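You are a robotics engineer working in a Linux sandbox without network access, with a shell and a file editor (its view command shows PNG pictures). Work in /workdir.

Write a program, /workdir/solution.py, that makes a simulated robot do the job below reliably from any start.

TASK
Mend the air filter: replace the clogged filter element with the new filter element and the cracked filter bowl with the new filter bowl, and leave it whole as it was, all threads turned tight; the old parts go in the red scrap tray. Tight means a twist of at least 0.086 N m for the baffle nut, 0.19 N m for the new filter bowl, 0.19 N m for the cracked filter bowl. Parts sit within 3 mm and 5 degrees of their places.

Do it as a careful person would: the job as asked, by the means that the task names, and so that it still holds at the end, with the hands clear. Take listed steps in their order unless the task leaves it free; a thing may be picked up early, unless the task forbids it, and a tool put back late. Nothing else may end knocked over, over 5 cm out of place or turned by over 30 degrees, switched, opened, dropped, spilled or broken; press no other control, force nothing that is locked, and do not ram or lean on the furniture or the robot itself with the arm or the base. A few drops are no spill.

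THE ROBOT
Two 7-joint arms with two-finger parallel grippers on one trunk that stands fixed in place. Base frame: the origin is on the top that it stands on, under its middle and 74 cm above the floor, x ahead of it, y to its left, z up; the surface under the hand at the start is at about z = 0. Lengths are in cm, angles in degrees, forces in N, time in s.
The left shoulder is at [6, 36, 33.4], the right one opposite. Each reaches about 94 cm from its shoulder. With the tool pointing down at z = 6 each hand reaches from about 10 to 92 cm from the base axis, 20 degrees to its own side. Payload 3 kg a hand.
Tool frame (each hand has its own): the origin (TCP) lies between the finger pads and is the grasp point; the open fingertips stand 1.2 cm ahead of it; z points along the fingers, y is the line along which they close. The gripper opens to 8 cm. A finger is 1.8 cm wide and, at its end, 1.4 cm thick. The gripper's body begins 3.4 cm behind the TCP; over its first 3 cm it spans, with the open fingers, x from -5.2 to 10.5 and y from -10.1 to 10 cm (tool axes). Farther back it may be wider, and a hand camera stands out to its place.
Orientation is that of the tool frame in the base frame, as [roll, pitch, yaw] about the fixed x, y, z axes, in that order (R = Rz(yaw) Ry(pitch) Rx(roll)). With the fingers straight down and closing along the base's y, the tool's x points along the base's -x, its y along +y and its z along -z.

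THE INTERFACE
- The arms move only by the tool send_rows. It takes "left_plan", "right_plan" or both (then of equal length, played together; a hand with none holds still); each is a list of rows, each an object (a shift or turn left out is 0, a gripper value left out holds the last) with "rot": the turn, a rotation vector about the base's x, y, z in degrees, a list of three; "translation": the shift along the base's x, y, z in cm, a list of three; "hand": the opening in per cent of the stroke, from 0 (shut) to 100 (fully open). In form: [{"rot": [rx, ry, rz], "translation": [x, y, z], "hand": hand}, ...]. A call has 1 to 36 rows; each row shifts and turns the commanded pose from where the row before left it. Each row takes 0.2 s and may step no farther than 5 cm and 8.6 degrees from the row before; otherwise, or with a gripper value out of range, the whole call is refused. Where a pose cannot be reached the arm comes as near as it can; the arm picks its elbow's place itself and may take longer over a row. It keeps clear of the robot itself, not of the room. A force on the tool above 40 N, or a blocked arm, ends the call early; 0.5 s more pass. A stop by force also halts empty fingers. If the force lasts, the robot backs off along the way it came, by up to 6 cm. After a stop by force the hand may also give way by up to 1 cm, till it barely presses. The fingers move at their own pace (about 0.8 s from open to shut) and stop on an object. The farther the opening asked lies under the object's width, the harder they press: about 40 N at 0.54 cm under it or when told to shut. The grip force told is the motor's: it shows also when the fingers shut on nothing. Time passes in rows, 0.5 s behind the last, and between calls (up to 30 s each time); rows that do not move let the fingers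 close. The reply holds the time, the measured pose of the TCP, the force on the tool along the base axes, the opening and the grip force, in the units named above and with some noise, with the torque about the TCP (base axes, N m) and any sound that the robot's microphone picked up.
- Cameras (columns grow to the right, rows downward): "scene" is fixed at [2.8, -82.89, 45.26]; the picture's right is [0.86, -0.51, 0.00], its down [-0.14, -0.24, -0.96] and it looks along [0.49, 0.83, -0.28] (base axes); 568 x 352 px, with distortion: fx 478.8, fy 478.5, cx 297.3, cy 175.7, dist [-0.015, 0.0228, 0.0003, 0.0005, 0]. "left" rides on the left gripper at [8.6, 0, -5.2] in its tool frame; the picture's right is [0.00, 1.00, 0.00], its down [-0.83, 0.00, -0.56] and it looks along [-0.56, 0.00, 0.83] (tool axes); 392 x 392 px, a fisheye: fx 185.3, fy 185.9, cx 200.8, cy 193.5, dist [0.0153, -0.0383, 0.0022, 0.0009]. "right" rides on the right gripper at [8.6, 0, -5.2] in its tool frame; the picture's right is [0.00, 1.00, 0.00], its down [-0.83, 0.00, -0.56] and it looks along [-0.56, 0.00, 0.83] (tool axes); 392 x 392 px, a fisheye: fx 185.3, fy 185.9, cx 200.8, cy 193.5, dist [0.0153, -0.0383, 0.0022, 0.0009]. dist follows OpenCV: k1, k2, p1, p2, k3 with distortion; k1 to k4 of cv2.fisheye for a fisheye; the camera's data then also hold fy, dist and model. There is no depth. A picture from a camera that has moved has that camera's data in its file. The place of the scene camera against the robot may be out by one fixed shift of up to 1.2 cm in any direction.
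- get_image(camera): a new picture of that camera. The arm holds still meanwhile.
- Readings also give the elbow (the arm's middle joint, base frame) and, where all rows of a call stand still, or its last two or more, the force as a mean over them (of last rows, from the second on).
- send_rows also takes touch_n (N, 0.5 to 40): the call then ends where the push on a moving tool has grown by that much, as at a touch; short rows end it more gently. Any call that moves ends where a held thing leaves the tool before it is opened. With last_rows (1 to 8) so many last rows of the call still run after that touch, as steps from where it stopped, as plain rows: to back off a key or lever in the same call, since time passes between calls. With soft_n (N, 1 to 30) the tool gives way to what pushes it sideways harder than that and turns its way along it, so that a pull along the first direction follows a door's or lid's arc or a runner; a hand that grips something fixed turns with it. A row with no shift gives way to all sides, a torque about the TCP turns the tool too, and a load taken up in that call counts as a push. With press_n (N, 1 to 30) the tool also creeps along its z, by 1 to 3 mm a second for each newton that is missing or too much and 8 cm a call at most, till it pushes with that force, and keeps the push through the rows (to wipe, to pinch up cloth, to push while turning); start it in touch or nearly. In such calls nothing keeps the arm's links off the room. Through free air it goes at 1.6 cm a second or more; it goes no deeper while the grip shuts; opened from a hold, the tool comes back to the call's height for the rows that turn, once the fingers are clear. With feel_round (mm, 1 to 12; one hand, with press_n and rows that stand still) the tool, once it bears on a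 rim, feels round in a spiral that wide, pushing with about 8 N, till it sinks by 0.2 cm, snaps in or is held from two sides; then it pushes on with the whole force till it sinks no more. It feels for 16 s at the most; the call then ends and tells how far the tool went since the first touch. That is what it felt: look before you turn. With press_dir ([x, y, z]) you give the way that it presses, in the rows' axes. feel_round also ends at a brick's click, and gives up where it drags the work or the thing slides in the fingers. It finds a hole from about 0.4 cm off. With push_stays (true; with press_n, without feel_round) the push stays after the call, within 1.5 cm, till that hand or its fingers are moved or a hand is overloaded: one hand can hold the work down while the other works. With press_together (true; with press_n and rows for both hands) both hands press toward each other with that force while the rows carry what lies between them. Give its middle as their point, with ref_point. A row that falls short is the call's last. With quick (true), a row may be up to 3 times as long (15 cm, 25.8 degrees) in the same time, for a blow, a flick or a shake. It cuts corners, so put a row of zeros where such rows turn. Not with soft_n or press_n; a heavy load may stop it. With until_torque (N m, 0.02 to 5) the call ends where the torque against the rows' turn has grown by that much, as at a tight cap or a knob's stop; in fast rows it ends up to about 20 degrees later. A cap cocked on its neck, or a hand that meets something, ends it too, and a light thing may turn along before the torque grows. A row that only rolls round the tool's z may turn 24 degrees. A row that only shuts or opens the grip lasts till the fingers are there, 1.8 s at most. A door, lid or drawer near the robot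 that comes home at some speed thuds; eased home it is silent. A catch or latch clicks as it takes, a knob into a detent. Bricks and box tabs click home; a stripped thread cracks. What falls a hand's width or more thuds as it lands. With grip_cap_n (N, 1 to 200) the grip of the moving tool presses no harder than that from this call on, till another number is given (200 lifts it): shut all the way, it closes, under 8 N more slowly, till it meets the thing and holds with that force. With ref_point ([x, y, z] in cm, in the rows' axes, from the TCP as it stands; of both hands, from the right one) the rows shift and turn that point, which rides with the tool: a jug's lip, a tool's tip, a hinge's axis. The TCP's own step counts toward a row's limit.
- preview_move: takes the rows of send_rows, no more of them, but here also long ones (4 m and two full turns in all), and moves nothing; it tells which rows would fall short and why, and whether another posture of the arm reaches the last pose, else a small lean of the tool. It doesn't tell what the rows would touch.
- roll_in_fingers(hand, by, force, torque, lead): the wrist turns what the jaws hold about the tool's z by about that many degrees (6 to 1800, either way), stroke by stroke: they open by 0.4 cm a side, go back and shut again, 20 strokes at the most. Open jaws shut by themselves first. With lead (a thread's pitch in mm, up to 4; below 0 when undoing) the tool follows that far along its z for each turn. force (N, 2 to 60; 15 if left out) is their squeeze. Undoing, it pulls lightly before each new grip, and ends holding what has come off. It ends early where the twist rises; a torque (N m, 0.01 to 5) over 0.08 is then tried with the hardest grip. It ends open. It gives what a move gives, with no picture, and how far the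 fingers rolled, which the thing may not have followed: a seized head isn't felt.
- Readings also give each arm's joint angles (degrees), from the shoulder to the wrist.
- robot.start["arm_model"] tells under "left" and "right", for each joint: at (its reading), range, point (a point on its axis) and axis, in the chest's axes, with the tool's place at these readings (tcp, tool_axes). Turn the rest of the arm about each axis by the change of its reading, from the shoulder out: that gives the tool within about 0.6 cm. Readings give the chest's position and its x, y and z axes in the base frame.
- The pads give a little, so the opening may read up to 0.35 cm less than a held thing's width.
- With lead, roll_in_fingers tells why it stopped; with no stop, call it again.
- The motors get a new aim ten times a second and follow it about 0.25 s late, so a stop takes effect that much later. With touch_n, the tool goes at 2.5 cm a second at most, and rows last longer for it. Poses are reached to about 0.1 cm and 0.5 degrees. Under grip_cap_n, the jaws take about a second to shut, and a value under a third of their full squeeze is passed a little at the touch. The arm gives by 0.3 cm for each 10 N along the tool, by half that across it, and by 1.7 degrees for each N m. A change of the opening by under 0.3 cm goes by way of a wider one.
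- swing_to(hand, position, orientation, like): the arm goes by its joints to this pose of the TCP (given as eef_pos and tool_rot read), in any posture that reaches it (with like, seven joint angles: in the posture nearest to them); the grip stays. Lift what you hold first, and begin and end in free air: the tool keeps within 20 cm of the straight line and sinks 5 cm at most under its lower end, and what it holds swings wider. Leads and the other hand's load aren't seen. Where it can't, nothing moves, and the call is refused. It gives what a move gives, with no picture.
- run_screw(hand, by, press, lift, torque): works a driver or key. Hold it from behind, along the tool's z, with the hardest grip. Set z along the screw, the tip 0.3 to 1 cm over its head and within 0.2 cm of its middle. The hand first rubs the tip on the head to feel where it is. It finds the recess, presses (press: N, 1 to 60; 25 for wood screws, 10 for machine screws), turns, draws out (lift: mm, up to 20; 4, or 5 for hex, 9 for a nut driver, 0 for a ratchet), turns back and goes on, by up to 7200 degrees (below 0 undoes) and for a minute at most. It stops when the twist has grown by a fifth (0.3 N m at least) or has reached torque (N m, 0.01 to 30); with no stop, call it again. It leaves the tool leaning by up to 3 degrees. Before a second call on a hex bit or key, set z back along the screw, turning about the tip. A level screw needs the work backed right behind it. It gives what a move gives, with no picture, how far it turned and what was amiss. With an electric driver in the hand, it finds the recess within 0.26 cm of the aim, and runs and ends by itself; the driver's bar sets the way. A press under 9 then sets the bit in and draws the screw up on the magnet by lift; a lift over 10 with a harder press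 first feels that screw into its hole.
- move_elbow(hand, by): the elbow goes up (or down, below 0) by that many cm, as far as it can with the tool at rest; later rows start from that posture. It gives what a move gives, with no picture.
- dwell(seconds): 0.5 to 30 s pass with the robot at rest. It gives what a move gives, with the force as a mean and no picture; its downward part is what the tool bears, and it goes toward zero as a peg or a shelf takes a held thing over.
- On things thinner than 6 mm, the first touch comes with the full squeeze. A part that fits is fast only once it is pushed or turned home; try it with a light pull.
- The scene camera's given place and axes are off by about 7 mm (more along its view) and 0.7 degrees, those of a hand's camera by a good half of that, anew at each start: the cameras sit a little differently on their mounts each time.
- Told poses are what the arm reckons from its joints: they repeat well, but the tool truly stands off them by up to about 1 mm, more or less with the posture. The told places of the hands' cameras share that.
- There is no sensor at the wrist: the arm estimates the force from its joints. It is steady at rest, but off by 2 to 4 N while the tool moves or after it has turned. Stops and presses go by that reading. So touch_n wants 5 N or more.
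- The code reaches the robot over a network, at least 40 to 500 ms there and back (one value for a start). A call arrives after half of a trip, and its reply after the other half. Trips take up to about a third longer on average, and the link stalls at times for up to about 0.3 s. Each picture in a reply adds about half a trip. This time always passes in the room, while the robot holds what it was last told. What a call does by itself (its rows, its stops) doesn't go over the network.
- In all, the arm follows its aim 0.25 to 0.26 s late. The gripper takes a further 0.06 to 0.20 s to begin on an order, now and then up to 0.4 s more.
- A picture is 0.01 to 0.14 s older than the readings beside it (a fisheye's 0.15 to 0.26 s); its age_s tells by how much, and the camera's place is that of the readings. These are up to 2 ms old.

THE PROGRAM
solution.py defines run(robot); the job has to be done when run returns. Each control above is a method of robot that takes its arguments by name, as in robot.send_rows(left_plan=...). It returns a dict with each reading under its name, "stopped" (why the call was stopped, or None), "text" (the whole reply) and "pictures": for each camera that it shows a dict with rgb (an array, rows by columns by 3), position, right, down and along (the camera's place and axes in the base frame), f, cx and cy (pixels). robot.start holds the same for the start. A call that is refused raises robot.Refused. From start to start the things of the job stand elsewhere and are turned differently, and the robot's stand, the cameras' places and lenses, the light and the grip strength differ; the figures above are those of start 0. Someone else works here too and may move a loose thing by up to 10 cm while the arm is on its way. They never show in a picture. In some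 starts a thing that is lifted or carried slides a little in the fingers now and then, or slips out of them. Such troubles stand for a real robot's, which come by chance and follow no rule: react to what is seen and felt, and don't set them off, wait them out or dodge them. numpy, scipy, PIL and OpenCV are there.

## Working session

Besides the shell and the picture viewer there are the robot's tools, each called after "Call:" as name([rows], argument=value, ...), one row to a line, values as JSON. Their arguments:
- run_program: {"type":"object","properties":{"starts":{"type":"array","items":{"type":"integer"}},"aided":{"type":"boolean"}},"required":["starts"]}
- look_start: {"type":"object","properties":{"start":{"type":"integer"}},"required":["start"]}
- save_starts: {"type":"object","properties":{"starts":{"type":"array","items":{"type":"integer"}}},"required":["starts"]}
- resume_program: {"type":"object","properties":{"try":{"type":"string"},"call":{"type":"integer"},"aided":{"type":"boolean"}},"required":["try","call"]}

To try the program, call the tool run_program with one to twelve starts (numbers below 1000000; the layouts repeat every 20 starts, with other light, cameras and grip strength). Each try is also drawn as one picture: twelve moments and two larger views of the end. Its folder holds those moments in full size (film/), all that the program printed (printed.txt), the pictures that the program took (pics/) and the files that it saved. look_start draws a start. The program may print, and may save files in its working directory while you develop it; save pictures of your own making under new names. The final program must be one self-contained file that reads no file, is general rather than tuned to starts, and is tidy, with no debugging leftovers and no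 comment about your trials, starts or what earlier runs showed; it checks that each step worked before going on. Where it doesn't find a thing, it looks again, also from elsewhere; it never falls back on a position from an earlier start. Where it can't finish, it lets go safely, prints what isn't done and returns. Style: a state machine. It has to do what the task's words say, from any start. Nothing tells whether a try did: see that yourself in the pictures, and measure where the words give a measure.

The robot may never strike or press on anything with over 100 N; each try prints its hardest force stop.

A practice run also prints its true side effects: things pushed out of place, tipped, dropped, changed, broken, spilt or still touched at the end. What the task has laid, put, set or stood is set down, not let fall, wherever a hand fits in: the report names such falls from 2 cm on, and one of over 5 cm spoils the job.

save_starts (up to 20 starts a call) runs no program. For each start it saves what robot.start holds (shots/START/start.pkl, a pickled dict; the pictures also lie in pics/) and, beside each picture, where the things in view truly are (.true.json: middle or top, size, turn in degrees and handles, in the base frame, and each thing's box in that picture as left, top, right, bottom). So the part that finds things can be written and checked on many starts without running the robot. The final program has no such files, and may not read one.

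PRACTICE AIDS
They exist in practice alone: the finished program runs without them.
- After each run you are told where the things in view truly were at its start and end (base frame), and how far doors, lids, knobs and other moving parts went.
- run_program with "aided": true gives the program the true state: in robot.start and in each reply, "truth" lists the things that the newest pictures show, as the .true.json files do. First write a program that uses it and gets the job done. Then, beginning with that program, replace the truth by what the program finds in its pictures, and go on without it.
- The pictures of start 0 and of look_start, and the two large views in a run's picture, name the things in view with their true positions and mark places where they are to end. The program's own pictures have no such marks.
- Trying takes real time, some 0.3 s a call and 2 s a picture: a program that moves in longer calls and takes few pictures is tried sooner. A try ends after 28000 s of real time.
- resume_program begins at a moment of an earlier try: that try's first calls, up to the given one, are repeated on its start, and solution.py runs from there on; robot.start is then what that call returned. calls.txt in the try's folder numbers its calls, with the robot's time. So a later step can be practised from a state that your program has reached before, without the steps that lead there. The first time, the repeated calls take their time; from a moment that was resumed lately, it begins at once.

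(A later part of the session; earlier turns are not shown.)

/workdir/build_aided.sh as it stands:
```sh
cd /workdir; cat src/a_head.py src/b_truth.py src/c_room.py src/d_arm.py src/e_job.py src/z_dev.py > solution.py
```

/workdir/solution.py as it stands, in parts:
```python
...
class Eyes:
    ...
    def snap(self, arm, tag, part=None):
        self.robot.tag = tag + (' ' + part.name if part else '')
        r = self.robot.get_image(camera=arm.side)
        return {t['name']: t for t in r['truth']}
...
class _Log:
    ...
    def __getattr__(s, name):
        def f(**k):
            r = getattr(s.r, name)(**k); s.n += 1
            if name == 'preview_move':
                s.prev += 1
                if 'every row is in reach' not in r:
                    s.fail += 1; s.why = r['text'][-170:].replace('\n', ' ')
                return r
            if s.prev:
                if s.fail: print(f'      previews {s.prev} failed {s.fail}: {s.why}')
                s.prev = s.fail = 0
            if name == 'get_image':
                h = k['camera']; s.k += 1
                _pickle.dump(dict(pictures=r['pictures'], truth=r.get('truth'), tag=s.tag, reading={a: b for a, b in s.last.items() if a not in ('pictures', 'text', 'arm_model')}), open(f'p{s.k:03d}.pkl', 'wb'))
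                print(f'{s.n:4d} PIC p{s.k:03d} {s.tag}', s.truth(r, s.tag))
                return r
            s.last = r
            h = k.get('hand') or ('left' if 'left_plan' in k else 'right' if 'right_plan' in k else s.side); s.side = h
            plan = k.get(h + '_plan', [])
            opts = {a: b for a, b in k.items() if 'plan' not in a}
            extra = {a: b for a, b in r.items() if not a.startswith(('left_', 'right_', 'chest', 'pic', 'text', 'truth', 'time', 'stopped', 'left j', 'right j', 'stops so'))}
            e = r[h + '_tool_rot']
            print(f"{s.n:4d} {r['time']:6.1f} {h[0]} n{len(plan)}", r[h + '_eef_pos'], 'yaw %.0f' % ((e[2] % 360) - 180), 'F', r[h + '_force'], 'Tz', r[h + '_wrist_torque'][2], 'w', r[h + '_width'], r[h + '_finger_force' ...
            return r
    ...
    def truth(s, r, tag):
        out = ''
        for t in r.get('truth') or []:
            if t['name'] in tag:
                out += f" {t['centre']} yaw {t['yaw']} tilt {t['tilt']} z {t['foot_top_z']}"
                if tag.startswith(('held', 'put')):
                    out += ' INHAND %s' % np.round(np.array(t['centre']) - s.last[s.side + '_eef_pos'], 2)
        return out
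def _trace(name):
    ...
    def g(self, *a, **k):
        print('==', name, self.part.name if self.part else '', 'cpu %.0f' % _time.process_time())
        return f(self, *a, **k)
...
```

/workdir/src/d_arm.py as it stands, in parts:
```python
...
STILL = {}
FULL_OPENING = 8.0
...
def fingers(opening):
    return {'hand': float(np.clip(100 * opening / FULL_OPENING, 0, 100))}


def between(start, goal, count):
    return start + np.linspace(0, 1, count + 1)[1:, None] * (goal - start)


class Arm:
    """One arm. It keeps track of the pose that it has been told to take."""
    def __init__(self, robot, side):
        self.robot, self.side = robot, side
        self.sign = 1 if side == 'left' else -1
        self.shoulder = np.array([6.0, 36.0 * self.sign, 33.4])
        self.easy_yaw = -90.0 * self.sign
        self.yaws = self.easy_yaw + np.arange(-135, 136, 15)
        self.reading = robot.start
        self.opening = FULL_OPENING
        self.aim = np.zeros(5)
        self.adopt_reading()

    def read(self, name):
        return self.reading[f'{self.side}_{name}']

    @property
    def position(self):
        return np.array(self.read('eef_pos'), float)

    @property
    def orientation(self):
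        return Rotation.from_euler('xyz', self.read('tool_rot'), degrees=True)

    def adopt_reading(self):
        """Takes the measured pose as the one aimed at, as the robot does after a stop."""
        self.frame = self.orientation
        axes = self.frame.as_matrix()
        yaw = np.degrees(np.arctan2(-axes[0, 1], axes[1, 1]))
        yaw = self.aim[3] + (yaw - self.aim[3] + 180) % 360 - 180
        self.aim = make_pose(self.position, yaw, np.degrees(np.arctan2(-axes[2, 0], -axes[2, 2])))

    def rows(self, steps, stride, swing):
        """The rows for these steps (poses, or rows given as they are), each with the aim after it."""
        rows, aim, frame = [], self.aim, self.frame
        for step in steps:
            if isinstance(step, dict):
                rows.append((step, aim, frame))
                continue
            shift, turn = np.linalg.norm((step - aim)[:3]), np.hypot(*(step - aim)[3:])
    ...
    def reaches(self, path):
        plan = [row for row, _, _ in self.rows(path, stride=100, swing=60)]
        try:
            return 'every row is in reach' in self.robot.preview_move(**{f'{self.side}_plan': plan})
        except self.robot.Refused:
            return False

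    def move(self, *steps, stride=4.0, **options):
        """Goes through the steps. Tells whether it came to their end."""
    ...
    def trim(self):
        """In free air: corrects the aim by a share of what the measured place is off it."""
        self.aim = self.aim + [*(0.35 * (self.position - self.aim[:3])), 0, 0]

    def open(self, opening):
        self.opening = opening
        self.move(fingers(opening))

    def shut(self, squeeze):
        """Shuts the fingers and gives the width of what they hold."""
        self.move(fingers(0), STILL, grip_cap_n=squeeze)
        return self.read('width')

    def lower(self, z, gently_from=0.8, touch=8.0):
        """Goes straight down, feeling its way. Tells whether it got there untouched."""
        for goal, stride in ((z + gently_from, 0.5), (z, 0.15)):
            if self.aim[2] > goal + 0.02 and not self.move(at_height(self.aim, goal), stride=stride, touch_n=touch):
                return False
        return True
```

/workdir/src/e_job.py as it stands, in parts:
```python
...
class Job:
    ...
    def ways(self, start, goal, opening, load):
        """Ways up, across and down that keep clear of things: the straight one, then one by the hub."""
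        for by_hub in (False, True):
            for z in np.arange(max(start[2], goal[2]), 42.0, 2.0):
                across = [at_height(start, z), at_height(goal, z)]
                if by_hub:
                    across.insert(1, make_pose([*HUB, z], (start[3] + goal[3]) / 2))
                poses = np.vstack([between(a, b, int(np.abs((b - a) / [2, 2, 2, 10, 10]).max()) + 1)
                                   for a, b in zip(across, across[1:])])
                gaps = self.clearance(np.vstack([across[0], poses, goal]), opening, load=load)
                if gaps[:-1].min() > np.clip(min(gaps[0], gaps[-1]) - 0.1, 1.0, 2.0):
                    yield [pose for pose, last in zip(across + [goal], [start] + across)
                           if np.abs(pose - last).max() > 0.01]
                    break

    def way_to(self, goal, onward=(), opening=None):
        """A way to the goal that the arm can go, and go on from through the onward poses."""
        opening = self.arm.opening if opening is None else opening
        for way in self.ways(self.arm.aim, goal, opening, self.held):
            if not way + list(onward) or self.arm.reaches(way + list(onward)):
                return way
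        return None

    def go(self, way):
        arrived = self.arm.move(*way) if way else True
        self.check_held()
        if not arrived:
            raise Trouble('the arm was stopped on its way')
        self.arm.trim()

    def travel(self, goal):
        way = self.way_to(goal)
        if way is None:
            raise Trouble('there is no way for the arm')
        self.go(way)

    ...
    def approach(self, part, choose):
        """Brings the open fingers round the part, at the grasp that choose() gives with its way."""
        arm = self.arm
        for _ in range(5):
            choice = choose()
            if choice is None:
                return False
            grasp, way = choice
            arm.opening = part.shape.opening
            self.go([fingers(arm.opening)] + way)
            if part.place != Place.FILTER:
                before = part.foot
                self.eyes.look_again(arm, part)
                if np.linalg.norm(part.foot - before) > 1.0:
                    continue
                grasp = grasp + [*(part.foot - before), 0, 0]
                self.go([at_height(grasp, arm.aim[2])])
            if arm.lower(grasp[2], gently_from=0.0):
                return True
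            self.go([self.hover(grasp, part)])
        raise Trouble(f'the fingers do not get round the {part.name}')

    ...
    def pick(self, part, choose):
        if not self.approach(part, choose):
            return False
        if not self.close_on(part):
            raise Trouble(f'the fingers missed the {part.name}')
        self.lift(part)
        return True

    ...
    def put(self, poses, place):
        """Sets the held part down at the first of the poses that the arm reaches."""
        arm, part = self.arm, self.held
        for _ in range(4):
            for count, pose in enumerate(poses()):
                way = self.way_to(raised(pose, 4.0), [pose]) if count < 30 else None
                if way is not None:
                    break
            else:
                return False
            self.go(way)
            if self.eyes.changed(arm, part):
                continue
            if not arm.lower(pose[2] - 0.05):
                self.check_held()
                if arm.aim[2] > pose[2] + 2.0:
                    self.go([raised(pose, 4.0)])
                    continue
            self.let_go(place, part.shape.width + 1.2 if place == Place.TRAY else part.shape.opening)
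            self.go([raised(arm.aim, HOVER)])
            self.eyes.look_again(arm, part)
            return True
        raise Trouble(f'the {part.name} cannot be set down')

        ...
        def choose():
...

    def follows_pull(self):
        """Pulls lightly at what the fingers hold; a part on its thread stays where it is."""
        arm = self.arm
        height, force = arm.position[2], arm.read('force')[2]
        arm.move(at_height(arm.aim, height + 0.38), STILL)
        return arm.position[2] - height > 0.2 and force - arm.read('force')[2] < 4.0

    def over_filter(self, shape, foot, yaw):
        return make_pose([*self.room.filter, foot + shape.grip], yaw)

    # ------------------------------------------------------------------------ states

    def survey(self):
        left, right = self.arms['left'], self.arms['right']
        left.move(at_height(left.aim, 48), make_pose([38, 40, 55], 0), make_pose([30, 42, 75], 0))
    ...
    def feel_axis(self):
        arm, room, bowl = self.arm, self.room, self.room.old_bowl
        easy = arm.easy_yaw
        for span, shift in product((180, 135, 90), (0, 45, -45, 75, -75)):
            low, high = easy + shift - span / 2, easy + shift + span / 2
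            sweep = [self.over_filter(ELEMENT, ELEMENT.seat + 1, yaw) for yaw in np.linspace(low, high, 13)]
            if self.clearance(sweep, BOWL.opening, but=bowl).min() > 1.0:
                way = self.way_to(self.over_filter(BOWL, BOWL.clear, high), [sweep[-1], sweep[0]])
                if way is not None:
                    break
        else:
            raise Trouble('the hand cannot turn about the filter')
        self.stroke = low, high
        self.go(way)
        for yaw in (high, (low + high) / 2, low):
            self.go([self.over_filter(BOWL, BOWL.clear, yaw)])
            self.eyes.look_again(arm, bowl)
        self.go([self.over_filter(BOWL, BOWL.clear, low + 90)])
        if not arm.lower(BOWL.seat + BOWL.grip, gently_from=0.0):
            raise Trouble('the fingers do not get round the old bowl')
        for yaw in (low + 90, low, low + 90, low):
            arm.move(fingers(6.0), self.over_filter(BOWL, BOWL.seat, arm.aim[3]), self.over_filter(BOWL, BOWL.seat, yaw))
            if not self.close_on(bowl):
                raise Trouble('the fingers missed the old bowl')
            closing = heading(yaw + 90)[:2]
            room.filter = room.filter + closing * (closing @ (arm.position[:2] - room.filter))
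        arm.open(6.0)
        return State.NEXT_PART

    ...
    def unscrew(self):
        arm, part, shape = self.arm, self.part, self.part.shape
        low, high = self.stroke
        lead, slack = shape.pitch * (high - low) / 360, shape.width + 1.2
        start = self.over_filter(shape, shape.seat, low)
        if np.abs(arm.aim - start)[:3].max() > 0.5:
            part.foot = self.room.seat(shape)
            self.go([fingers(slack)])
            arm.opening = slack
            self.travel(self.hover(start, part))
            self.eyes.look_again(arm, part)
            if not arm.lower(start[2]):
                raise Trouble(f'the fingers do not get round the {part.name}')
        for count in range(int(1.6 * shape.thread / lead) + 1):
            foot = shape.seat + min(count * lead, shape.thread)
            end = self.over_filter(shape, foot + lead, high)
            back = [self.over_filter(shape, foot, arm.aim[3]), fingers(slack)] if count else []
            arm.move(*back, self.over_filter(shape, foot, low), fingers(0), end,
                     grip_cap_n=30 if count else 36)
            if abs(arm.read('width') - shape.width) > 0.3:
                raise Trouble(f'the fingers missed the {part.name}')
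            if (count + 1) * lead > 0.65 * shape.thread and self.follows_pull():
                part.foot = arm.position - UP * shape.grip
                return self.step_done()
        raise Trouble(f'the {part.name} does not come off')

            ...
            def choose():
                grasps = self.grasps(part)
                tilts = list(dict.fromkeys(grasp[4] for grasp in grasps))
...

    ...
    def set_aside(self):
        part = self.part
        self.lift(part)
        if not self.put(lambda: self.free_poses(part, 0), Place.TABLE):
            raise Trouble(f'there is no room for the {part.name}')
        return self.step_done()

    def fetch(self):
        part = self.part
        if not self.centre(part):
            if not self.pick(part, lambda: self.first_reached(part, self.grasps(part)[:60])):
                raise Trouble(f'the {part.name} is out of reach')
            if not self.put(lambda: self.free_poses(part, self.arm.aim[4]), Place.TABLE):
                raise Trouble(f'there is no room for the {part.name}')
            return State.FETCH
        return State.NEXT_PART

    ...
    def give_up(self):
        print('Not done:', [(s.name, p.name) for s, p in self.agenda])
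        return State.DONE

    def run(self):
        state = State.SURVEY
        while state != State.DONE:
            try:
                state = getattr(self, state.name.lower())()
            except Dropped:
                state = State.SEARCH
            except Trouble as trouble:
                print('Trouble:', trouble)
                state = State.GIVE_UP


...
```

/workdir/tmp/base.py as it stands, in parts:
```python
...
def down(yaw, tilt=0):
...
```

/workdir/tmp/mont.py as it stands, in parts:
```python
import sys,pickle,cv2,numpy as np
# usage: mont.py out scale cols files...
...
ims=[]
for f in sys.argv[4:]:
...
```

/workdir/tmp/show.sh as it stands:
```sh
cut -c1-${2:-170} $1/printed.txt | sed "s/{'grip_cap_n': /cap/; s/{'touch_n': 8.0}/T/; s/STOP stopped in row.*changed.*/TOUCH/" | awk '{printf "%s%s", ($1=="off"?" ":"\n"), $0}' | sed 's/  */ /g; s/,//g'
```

View /workdir/tmp/a.png

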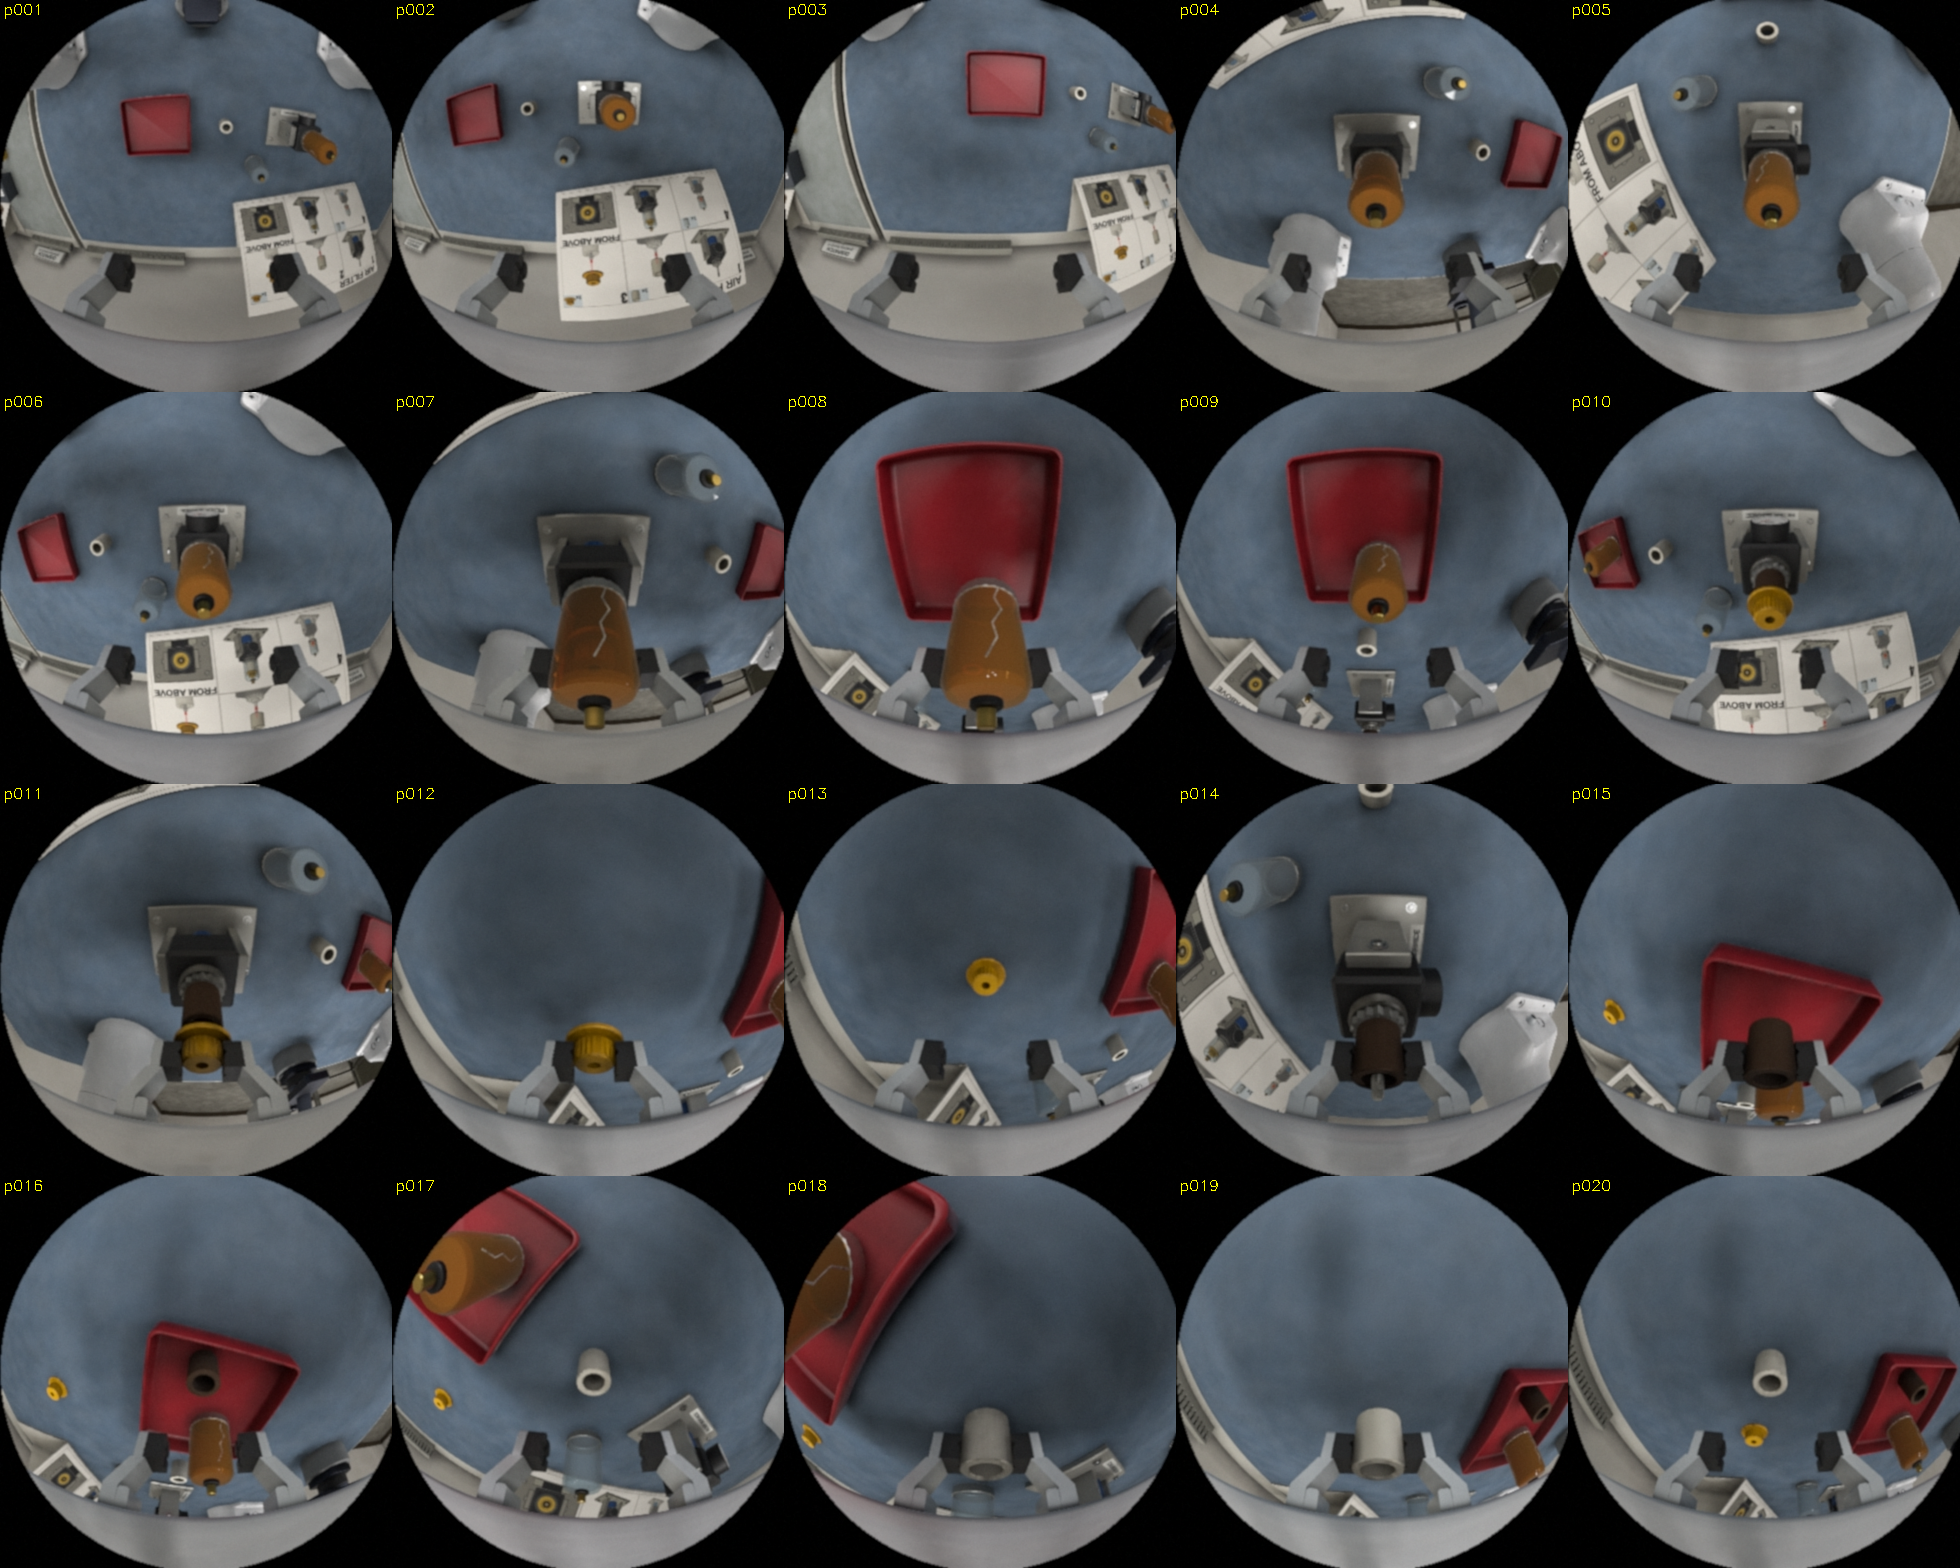

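View /workdir/tmp/b.png

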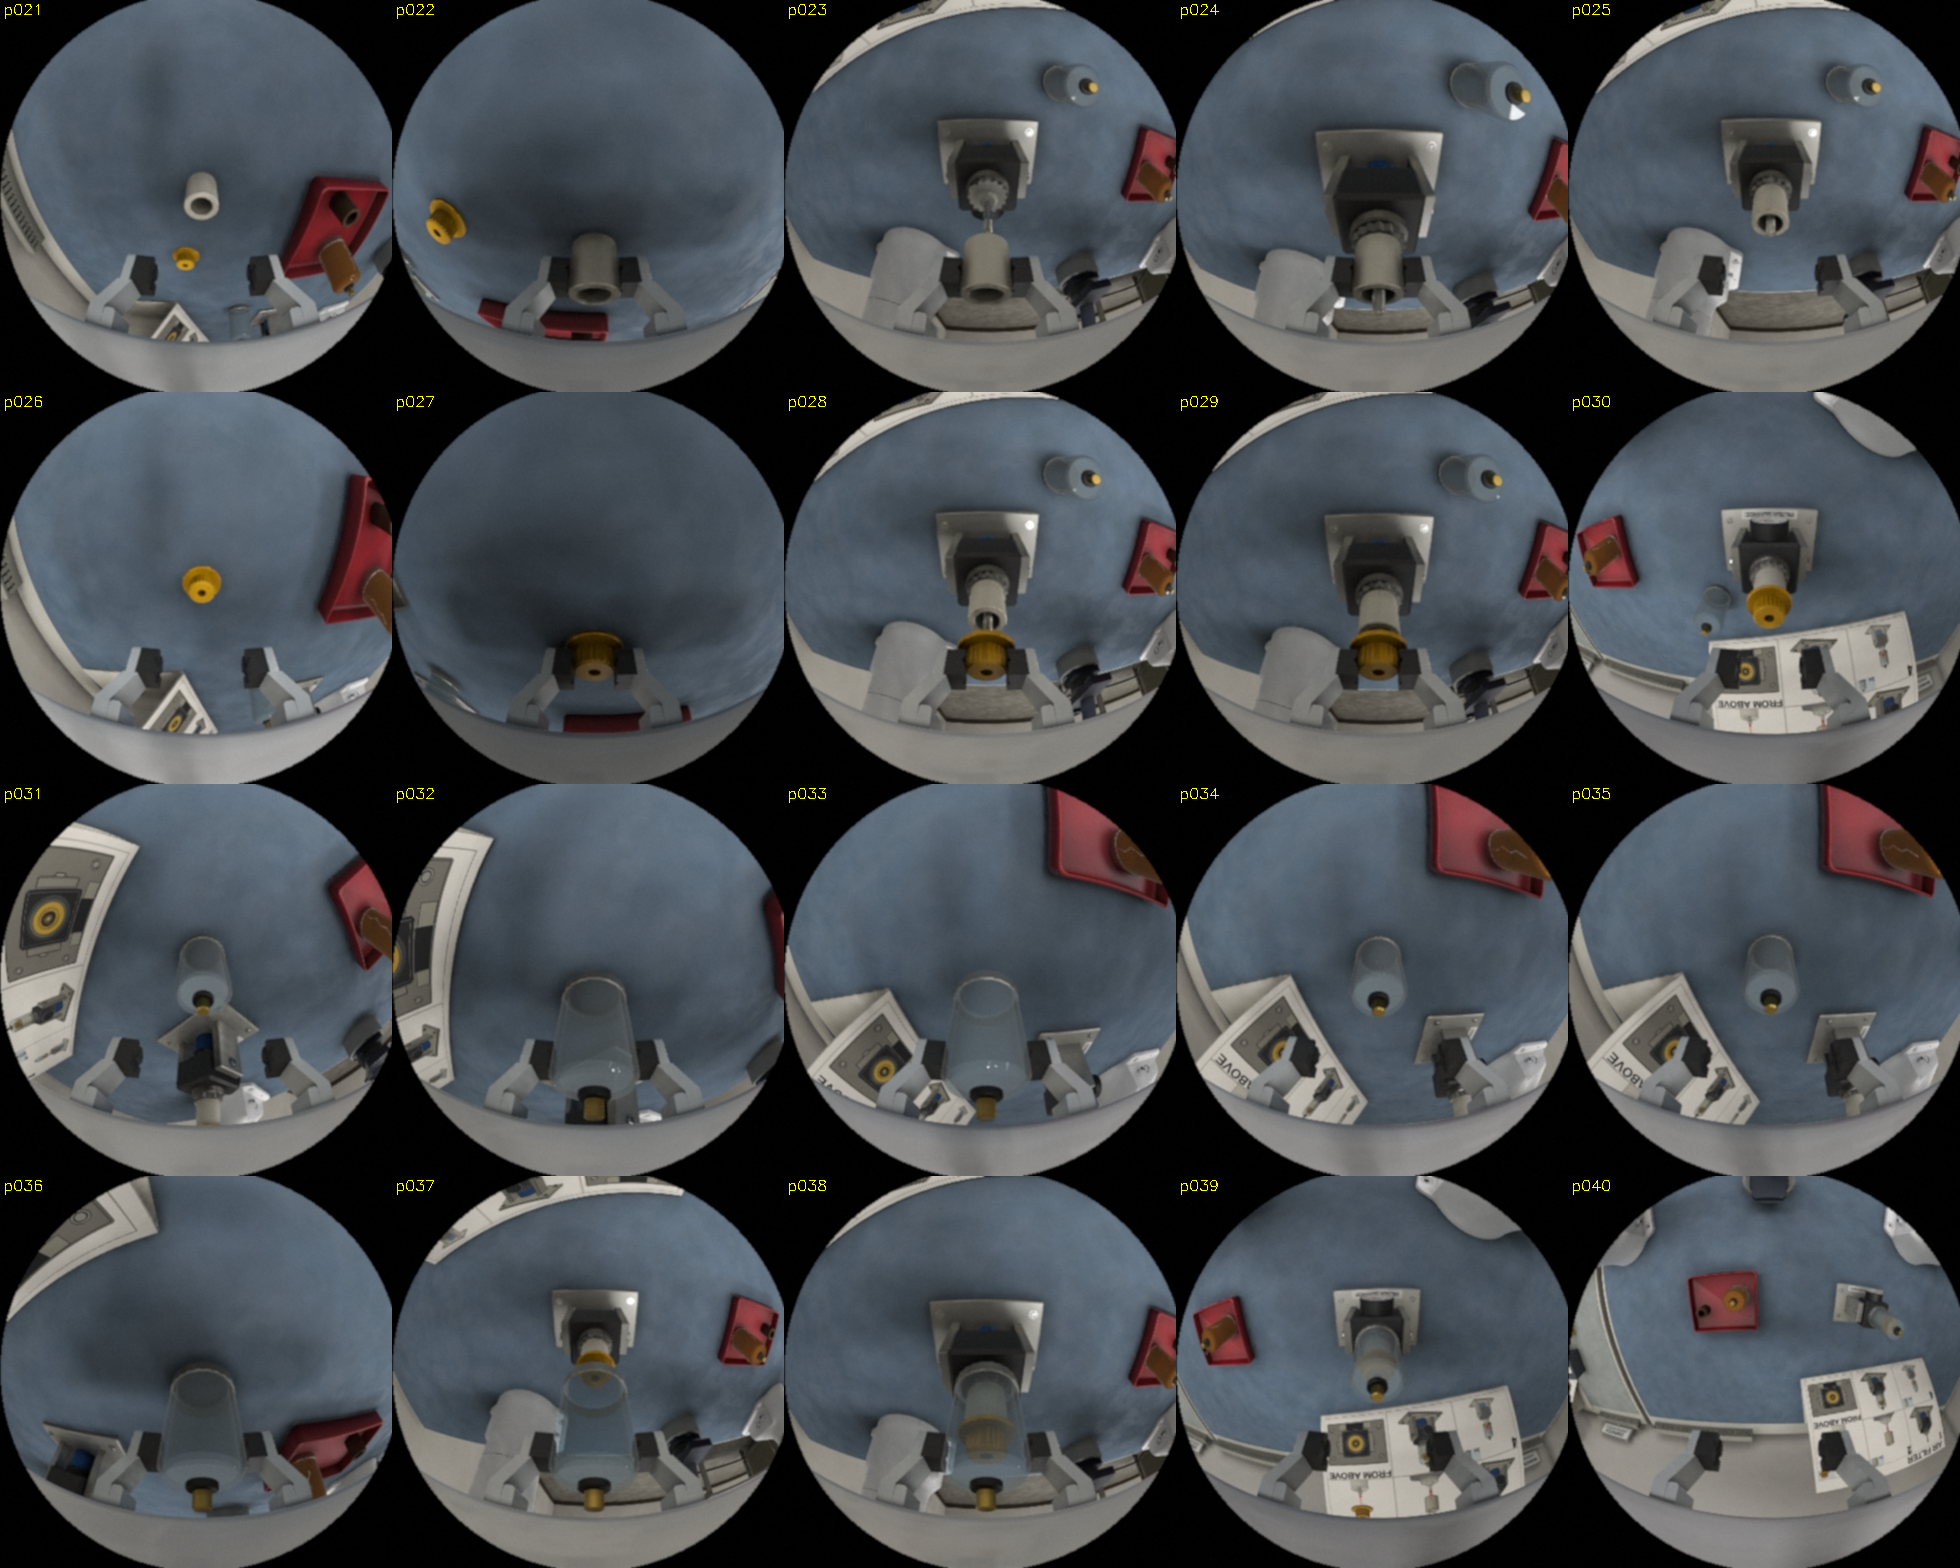

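```bash
cd /workdir && grep -n -A3 -B2 "fingers rolled" runs/019_start10/printed.txt | cut -c1-330 | head -50; grep -n -i "roll_in" runs/019_start10/calls.txt | cut -c1-250; python3 - <<'E'
import pickle
d=pickle.load(open('shots/0/start.pkl','rb'))
m=d['arm_model']['right']
print(m)
E
cat shots/0/pics/*scene*.true.json | head -c 1800
```

```text
199-METHOD roll
200- 163  395.4 r n3 [32.03, 5.98, 15.47] yaw 119 F [2.1, -1.0, -1.1] Tz -0.08 w 3.31 0.1   
201: 164  421.7 r n0 [32.04, 5.96, 15.29] yaw 156 F [2.1, 0.7, -1.7] Tz -0.24 w 3.43 0.1 {'hand': 'right', 'by': 400, 'force': 22, 'torque': 0.15, 'lead': 1.0} STOP the twist at the wrist rose to the torque asked for {'fingers rolled': 179.0, 'strokes': 4}
202-      TRUE [([32.0, 6.0, 14.4], 179.0)] [180.0, -0.1, -23.9]
203: 165  433.7 r n0 [32.09, 5.92, 15.29] yaw 150 F [1.0, 1.8, -2.6] Tz -0.03 w 3.43 0.0 {'hand': 'right', 'by': 400, 'force': 22, 'torque': 0.15, 'lead': 1.0} STOP the twist at the wrist rose to the torque asked for {'fingers rolled': 2.0, 'strokes': 2}
204-      TRUE [([32.0, 6.0, 14.4], 175.0)] [180.0, 0.0, -30.0]
205- 166  435.6 r n5 [32.04, 5.98, 15.32] yaw 120 F [0.4, 0.3, -1.7] Tz -0.03 w 3.43 0.0   
206-EXTRA
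--
277-METHOD roll
278- 220  545.5 r n3 [31.98, 5.95, 14.89] yaw 120 F [2.8, -1.0, -1.6] Tz 0.01 w 5.62 0.1   
279: 221  571.6 r n0 [32.02, 5.94, 14.76] yaw 120 F [1.5, -0.9, -2.0] Tz 0.21 w 6.71 0.0 {'hand': 'right', 'by': 400, 'force': 22, 'torque': 0.3, 'lead': 2.0} STOP the twist at the wrist rose to the torque asked for {'fingers rolled': 154.0, 'strokes': 4}
280-      TRUE [([32.0, 6.0, 13.3], -178.0)] [179.9, 0.0, -60.0]
281: 222  584.7 r n0 [32.02, 5.95, 14.73] yaw 117 F [2.9, -0.7, -0.4] Tz 0.06 w 6.71 0.1 {'hand': 'right', 'by': 400, 'force': 22, 'torque': 0.3, 'lead': 2.0} STOP the twist at the wrist rose to the torque asked for {'fingers rolled': 1.0, 'strokes': 2}
282-      TRUE [([32.0, 6.0, 13.3], 179.0)] [-180.0, 0.1, -62.6]
283- 223  586.2 r n2 [32.02, 5.94, 14.8] yaw 120 F [1.1, -1.4, -2.3] Tz 0.07 w 5.62 0.2   
284-EXTRA
164:164 421.7 s roll_in_fingers
165:165 433.7 s roll_in_fingers
221:221 571.6 s roll_in_fingers
222:222 584.7 s roll_in_fingers
{'at': [1.44, -6.82, 3.1, 118.75, 0.39, 68.03, 4.31], 'range': [[-164.0, 164.0], [-99.0, 99.0], [-164.0, 164.0], [6.0, 174.0], [-164.0, 164.0], [-33.0, 179.0], [-209.0, 119.0]], 'point': [[6.0, -36.0, 0.0], [6.0, -36.0, 0.0], [2.25, -36.09, 31.38], [10.42, -35.44, 32.36], [49.0, -32.43, 25.66], [49.0, -32.43, 25.66], [57.78, -31.76, 14.97]], 'axis': [[0.0, 0.0, 1.0], [-0.0252, 0.9997, 0.0], [-0.1186, -0.003, 0.9929], [-0.0788, 0.9969, -0.0064], [0.9249, 0.0707, -0.3736], [-0.0763, 0.9971, -0.0001], [0.0006, -0.0001, -1.0]], 'slides': [False, False, False, False, False, False, False], 'tcp': [57.79, -31.76, 4.97], 'tool_axes': [[-1.0, -0.0011, -0.0006], [-0.0011, 1.0, -0.0001], [0.0006, -0.0001, -1.0]]}
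{"time_s": 0.0, "things": [{"name": "new filter element", "centre": [50.5, 12.1, 1.6], "size": [2.6, 2.6, 3.2], "yaw": 72.0, "tilt": 0, "foot_top_z": [0.0, 3.2], "box": [261, 218, 272, 235]}, {"name": "new filter bowl", "centre": [23.9, -2.9, 4.3], "size": [4.4, 4.4, 8.6], "yaw": 43.0, "tilt": 0, "foot_top_z": [0.0, 8.6], "box": [159, 245, 187, 296]}, {"name": "cracked filter bowl", "centre": [32.0, 16.0, 13.3], "size": [4.4, 4.4, 8.6], "yaw": -90.0, "tilt": 0, "foot_top_z": [9.0, 17.6], "box": [171, 167, 193, 209]}, {"name": "red scrap tray", "top": [32.0, -15.0, 0.4], "size": [14.2, 12.2], "yaw": -90.0}, {"name": "leaflet", "centre": [65.7, 12.3, 13.3], "size": [42.0, 19.3, 26.5], "yaw": -88.0, "tilt": 0, "foot_top_z": [0.0, 26.5], "box": [249, 105, 408, 262]}]}
```

```bash
cd /workdir && python3 tmp/mont.py tmp/a.png 0.8 4 shots/{3,5,8,11,14,16,18,19}/pics/*scene.png
```

```text
(no output)
```

View /workdir/tmp/a.png

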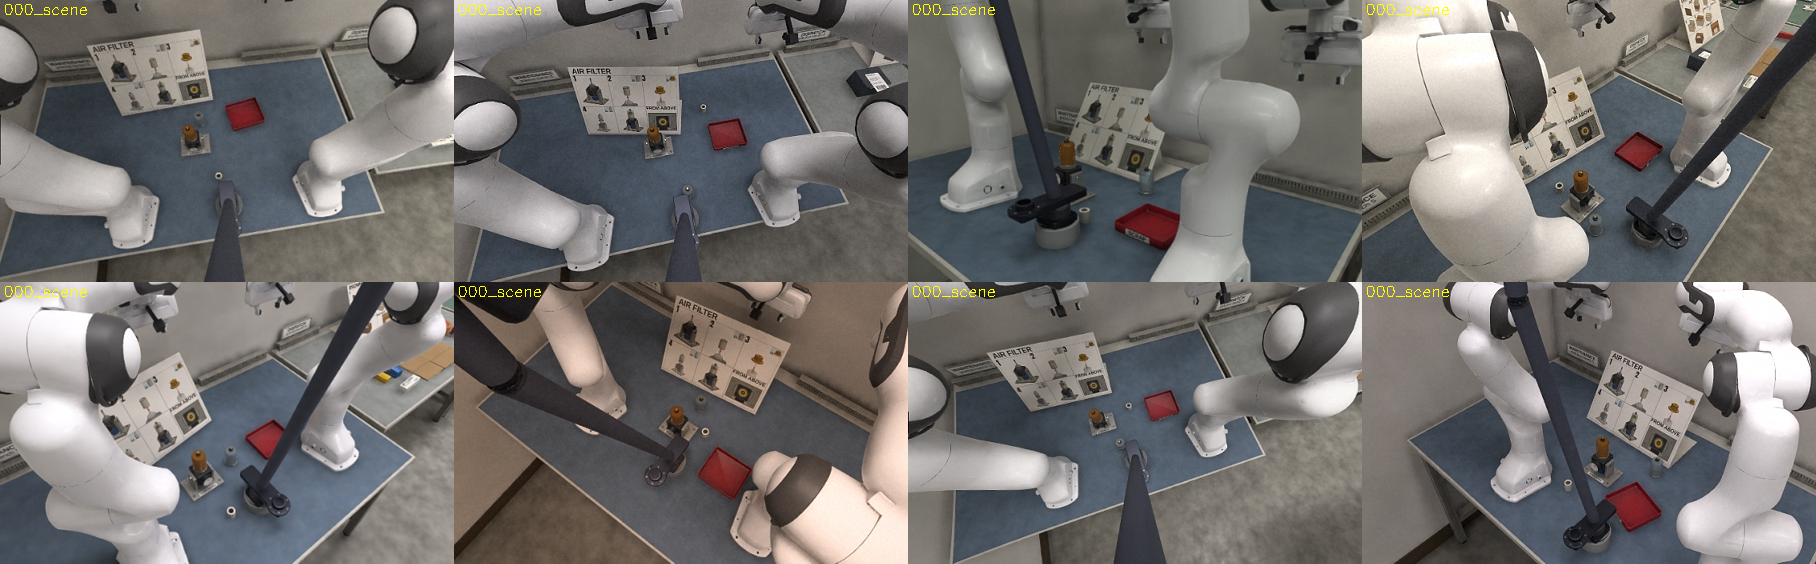

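```bash
cd /workdir && mkdir -p old && cp -r src old/src_v1 && cat > src/a_head.py <<'E'
"""Mends the air filter: new element, new bowl, old parts into the scrap tray.

Lengths are in cm, angles in degrees, forces in N and twists in N m. A pose of a hand is the
array [x, y, z, yaw, tilt]: the fingers point down, the hand is turned by yaw about the
vertical and then leans by tilt about the line along which the fingers close.
"""
from dataclasses import dataclass, field
from enum import Enum, auto
from itertools import islice, product

import cv2
import numpy as np
from scipy.optimize import least_squares, minimize
from scipy.spatial.transform import Rotation

UP = np.array([0.0, 0.0, 1.0])


class Trouble(Exception):
    """A step did not work."""


class Dropped(Trouble):
    """The held part has left the fingers."""


# ---------------------------------------------------------------------------- the things

@dataclass(frozen=True)
class Shape:
    """A round part. Heights count from its foot, the end that faces the filter."""
    sections: tuple      # (radius, from, to) of the cylinders that make it up
    width: float         # where the fingers hold it
    grip: float          # height of the grasp point
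    opening: float       # of the fingers when they come for it
    squeeze: float
    seat: float          # height of the foot above the table when it is home on the filter
    clear: float         # the same where it has come clear of the filter
    pitch: float = 0.0
    thread: float = 0.0  # how far above the seat the thread takes hold
    twist: float = 0.0   # that it is tightened with: the least asked for, and a margin

    @property
    def radius(self):
        return self.sections[0][0]

    @property
    def height(self):
        return self.sections[-1][2]


BOWL = Shape(sections=((2.2, 0.0, 7.0), (0.65, 7.0, 7.6), (0.35, 7.6, 8.6)), width=4.4, grip=5.75,
             opening=7.0, squeeze=22, seat=9.0, clear=16.4, pitch=0.2, thread=0.55, twist=0.3)
NUT = Shape(sections=((1.65, 0.0, 0.3), (1.08, 0.3, 1.6)), width=2.15, grip=1.7,
            opening=4.6, squeeze=22, seat=13.6, clear=15.8, pitch=0.1, thread=0.62, twist=0.15)
ELEMENT = Shape(sections=((1.3, 0.0, 3.2),), width=2.6, grip=2.4,
                opening=5.2, squeeze=15, seat=10.4, clear=15.7)

TRAY_INSIDE = np.array([7.1, 6.1])   # half sides
TRAY_WALL, TRAY_RIM, TRAY_FLOOR = 0.4, 2.5, 0.4
LEAFLET_HALF_WIDTH, LEAFLET_DEPTH, LEAFLET_HEIGHT, LEAFLET_LEAN = 21.0, 19.3, 26.5, 13.4
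HOUSING_RADIUS, HOUSING_TOP = 4.6, 9.6


def heading(yaw):
    """The level unit vector at this angle from the base's x."""
    return np.array([np.cos(np.radians(yaw)), np.sin(np.radians(yaw)), 0.0])


def to_local(points, flat):
    """Points in the axes of a thing that stands at flat = [x, y, yaw]."""
    axes = np.array([heading(flat[2]), heading(flat[2] + 90), UP])
    return (points - [flat[0], flat[1], 0.0]) @ axes.T


def from_local(points, flat):
    axes = np.array([heading(flat[2]), heading(flat[2] + 90), UP])
    return np.asarray(points) @ axes + [flat[0], flat[1], 0.0]


def circle(axis, count):
    """Unit vectors all round the axis."""
    first = np.cross(axis, [1.0, 0, 0] if abs(axis[0]) < 0.8 else [0, 1.0, 0])
    first /= np.linalg.norm(first)
    angles = np.linspace(0, 2 * np.pi, count, endpoint=False)[:, None]
    return np.cos(angles) * first + np.sin(angles) * np.cross(axis, first)


def rims(shape, foot, axis):
    """Points on the edges of a part."""
    return np.vstack([foot + axis * height + circle(axis, 12) * radius
                      for radius, *heights in shape.sections for height in heights])


def make_pose(point, yaw, tilt=0.0):
    return np.array([*point, yaw, tilt], float)


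def raised(pose, by):
    return pose + [0, 0, by, 0, 0]


def at_height(pose, z):
    return raised(pose, z - pose[2])


def tool_frame(poses):
    """The orientation of the tool at one pose or at each of many."""
    poses = np.asarray(poses)
    angles = np.stack([poses[..., 3], 180.0 - poses[..., 4]], -1)
    return Rotation.from_euler('ZY', angles, degrees=True)


class Place(Enum):
    FILTER = auto()
    TABLE = auto()
    TRAY = auto()
    HAND = auto()
    UNKNOWN = auto()


@dataclass(eq=False)
class Part:
    name: str
    shape: Shape
    place: Place
    foot: np.ndarray = None
    axis: np.ndarray = field(default_factory=UP.copy)

    @property
    def upright(self):
        return self.axis[2] > 0.97

    @property
    def middle(self):
        return self.foot + self.axis * self.shape.height / 2


@dataclass
class Load:
    """A part in the fingers, with its foot and its axis in the tool's frame."""
    part: Part
    foot: np.ndarray
    axis: np.ndarray

    @classmethod
    def gripped(cls, part, pose):
        back = tool_frame(pose).inv()
        return cls(part, back.apply(part.foot - pose[:3]) * [1, 0, 1], back.apply(part.axis))

    def placed(self, pose):
        """Its foot and its axis while the hand is at the pose."""
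        frame = tool_frame(pose)
        return pose[:3] + frame.apply(self.foot), frame.apply(self.axis)

    def pose_over(self, spot, yaw, tilt=0.0):
        """The pose of the hand at which its middle is over the spot and its lowest edge at that height."""
        shape = self.part.shape
        foot, axis = self.placed(make_pose([0, 0, 0], yaw, tilt))
        middle = foot + axis * shape.height / 2
        return make_pose(spot - np.array([*middle[:2], rims(shape, foot, axis)[:, 2].min()]), yaw, tilt)
E
cat > src/c_room.py <<'E'


# ---------------------------------------------------------------------------- keeping clear

def grid(xs, ys, zs, radius=0.0):
    return np.array([[x, y, z, radius] for x, y, z in product(xs, ys, zs)])


HAND_BODY = np.vstack([
    grid(np.linspace(-5.2, 3.5, 7), np.linspace(-10.1, 10.1, 14), [-3.4]),
    grid([-5.2, 3.5], np.linspace(-10.1, 10.1, 9), [-6.5, -10.0]),
    grid(np.linspace(5.0, 10.8, 5), [-2.5, 0.0, 2.5], [-3.4, -8.0]),
    grid([0.0], [0.0], [-14.0, -18.0, -22.0], radius=6.0)])
WRIST_BEHIND, WRIST_OFFSET, WRIST_RADIUS = 20.7, 8.8, 6.5


def hand_balls(poses, opening, shoulder):
    """Balls that cover the hand and the wrist at each pose: their middles and their radii."""
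    inner = opening / 2
    balls = np.vstack([HAND_BODY] + [
        grid([-0.9, 0.9], [side * inner, side * (inner + thick)], [z])
        for side in (-1, 1) for z, thick in ((1.2, 1.4), (-0.8, 1.9), (-2.4, 2.8))])
    frames = tool_frame(poses).as_matrix()
    middles = poses[:, None, :3] + balls[:, :3] @ frames.transpose(0, 2, 1)
    wrist = poses[:, :3] - WRIST_BEHIND * frames[:, :, 2]
    inward = (shoulder - wrist) * [1, 1, 0]
    wrist = wrist + WRIST_OFFSET * inward / np.linalg.norm(inward, axis=1, keepdims=True)
    return np.concatenate([middles, wrist[:, None]], 1), np.append(balls[:, 3], WRIST_RADIUS)


def prism_gap(side, above):
    return np.hypot(np.maximum(side, 0), np.maximum(above, 0)) + np.minimum(np.maximum(side, above), 0)


def post_gap(points, middle, radius, top):
    side = np.hypot(points[..., 0] - middle[0], points[..., 1] - middle[1]) - radius
    return prism_gap(side, points[..., 2] - top)


def robot_gap(points):
    """The distance from each point to the robot's mast, its foot and bracket, and the arms' bases."""
    bracket = prism_gap((np.abs(points[..., :2]) - [8.0, 2.2]).max(-1), np.abs(points[..., 2] - 9.0) - 1.5)
    return np.min([bracket, post_gap(points, (0, 0), 4.4, 10.0), post_gap(points, (0, 0), 1.7, 200.0),
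                   post_gap(points, (6, 36), 7.0, 40.0), post_gap(points, (6, -36), 7.0, 40.0)], 0)


class Room:
    """What stands on the table, as far as it is known."""

    def __init__(self):
        self.old_bowl = Part('cracked filter bowl', BOWL, Place.FILTER)
        self.nut = Part('baffle nut', NUT, Place.FILTER)
        self.old_element = Part('clogged filter element', ELEMENT, Place.FILTER)
        self.new_element = Part('new filter element', ELEMENT, Place.UNKNOWN)
        self.new_bowl = Part('new filter bowl', BOWL, Place.UNKNOWN)
        self.parts = [self.old_bowl, self.nut, self.old_element, self.new_element, self.new_bowl]
        self.filter = None   # [x, y] of its axis
        self.tray = None     # [x, y, yaw] of its middle and long side
        self.leaflet = None  # [x, y, yaw] of the middle of its front edge, facing inward

    def set_filter(self, axis):
        self.filter = np.array(axis)
        for part in self.parts:
            if part.place == Place.FILTER:
                part.foot = self.on_axis(part.shape.seat)

    def on_axis(self, z):
        return np.array([*self.filter, z])

    def outside_tray(self, points):
        return (np.abs(to_local(points, self.tray)[..., :2]) - TRAY_INSIDE).max(-1)

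    def gaps(self, points, but=None):
        """The distance from each point to the nearest thing other than the given part."""
        gaps = [np.full(points.shape[:-1], 99.0)]
        if self.filter is not None:
            gaps += [post_gap(points, self.filter, HOUSING_RADIUS, HOUSING_TOP),
                     post_gap(points, self.filter, 6.5, 0.6)]
            if but is None or but.place != Place.FILTER:
                top = max([NUT.seat + NUT.height] + [part.shape.seat + part.shape.height
                                                     for part in self.parts if part.place == Place.FILTER])
                gaps.append(post_gap(points, self.filter, BOWL.radius, top))
        for part in self.parts:
            if part is not but and part.place in (Place.TABLE, Place.TRAY):
                edge = rims(part.shape, part.foot, part.axis)
                radius = np.linalg.norm((edge - part.middle)[:, :2], axis=1).max()
                gaps.append(post_gap(points, part.middle, radius, edge[:, 2].max()))
        if self.tray is not None:
            wall = np.abs(self.outside_tray(points) - TRAY_WALL / 2) - TRAY_WALL / 2
            gaps.append(prism_gap(wall, points[..., 2] - TRAY_RIM))
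        if self.leaflet is not None:
            depth, across, z = np.moveaxis(to_local(points, self.leaflet), -1, 0)
            face = (z * LEAFLET_LEAN - depth * LEAFLET_HEIGHT) / np.hypot(LEAFLET_LEAN, LEAFLET_HEIGHT)
            profile = np.max([face, z - LEAFLET_HEIGHT, depth - LEAFLET_DEPTH], 0)
            gaps.append(prism_gap(np.abs(across) - LEAFLET_HALF_WIDTH, profile))
        return np.min(gaps, 0)

    def clearance(self, arm, poses, opening, but=None, load=None):
        """At each pose: how far the hand and its load stay from the things, and the hand from the robot."""
        poses = np.atleast_2d(poses)
        middles, radii = hand_balls(poses, opening, arm.shoulder)
        gaps = (self.gaps(middles, but) - radii).min(1)
        gaps = np.minimum(gaps, 3 * middles[:, :len(HAND_BODY), 2].min(1))
        if load is not None:
            edge = rims(load.part.shape, load.foot, load.axis)
            edge = poses[:, None, :3] + edge @ tool_frame(poses).as_matrix().transpose(0, 2, 1)
            gaps = np.minimum(gaps, np.minimum(self.gaps(edge, load.part), robot_gap(edge)).min(1))
        return gaps, (robot_gap(middles) - radii).min(1)
E
python3 - <<'E'
s=open('/workdir/src/d_arm.py').read()
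s=s.replace("""        self.opening = FULL_OPENING
        self.aim = np.zeros(5)
""","""        self.opening = FULL_OPENING
        self.load = None
        self.aim = np.zeros(5)
""")
s=s.replace("""    @property
    def orientation(self):
        return Rotation.from_euler('xyz', self.read('tool_rot'), degrees=True)

    def adopt_reading(self):
        \"\"\"Takes the measured pose as the one aimed at, as the robot does after a stop.\"\"\"
        self.frame = self.orientation
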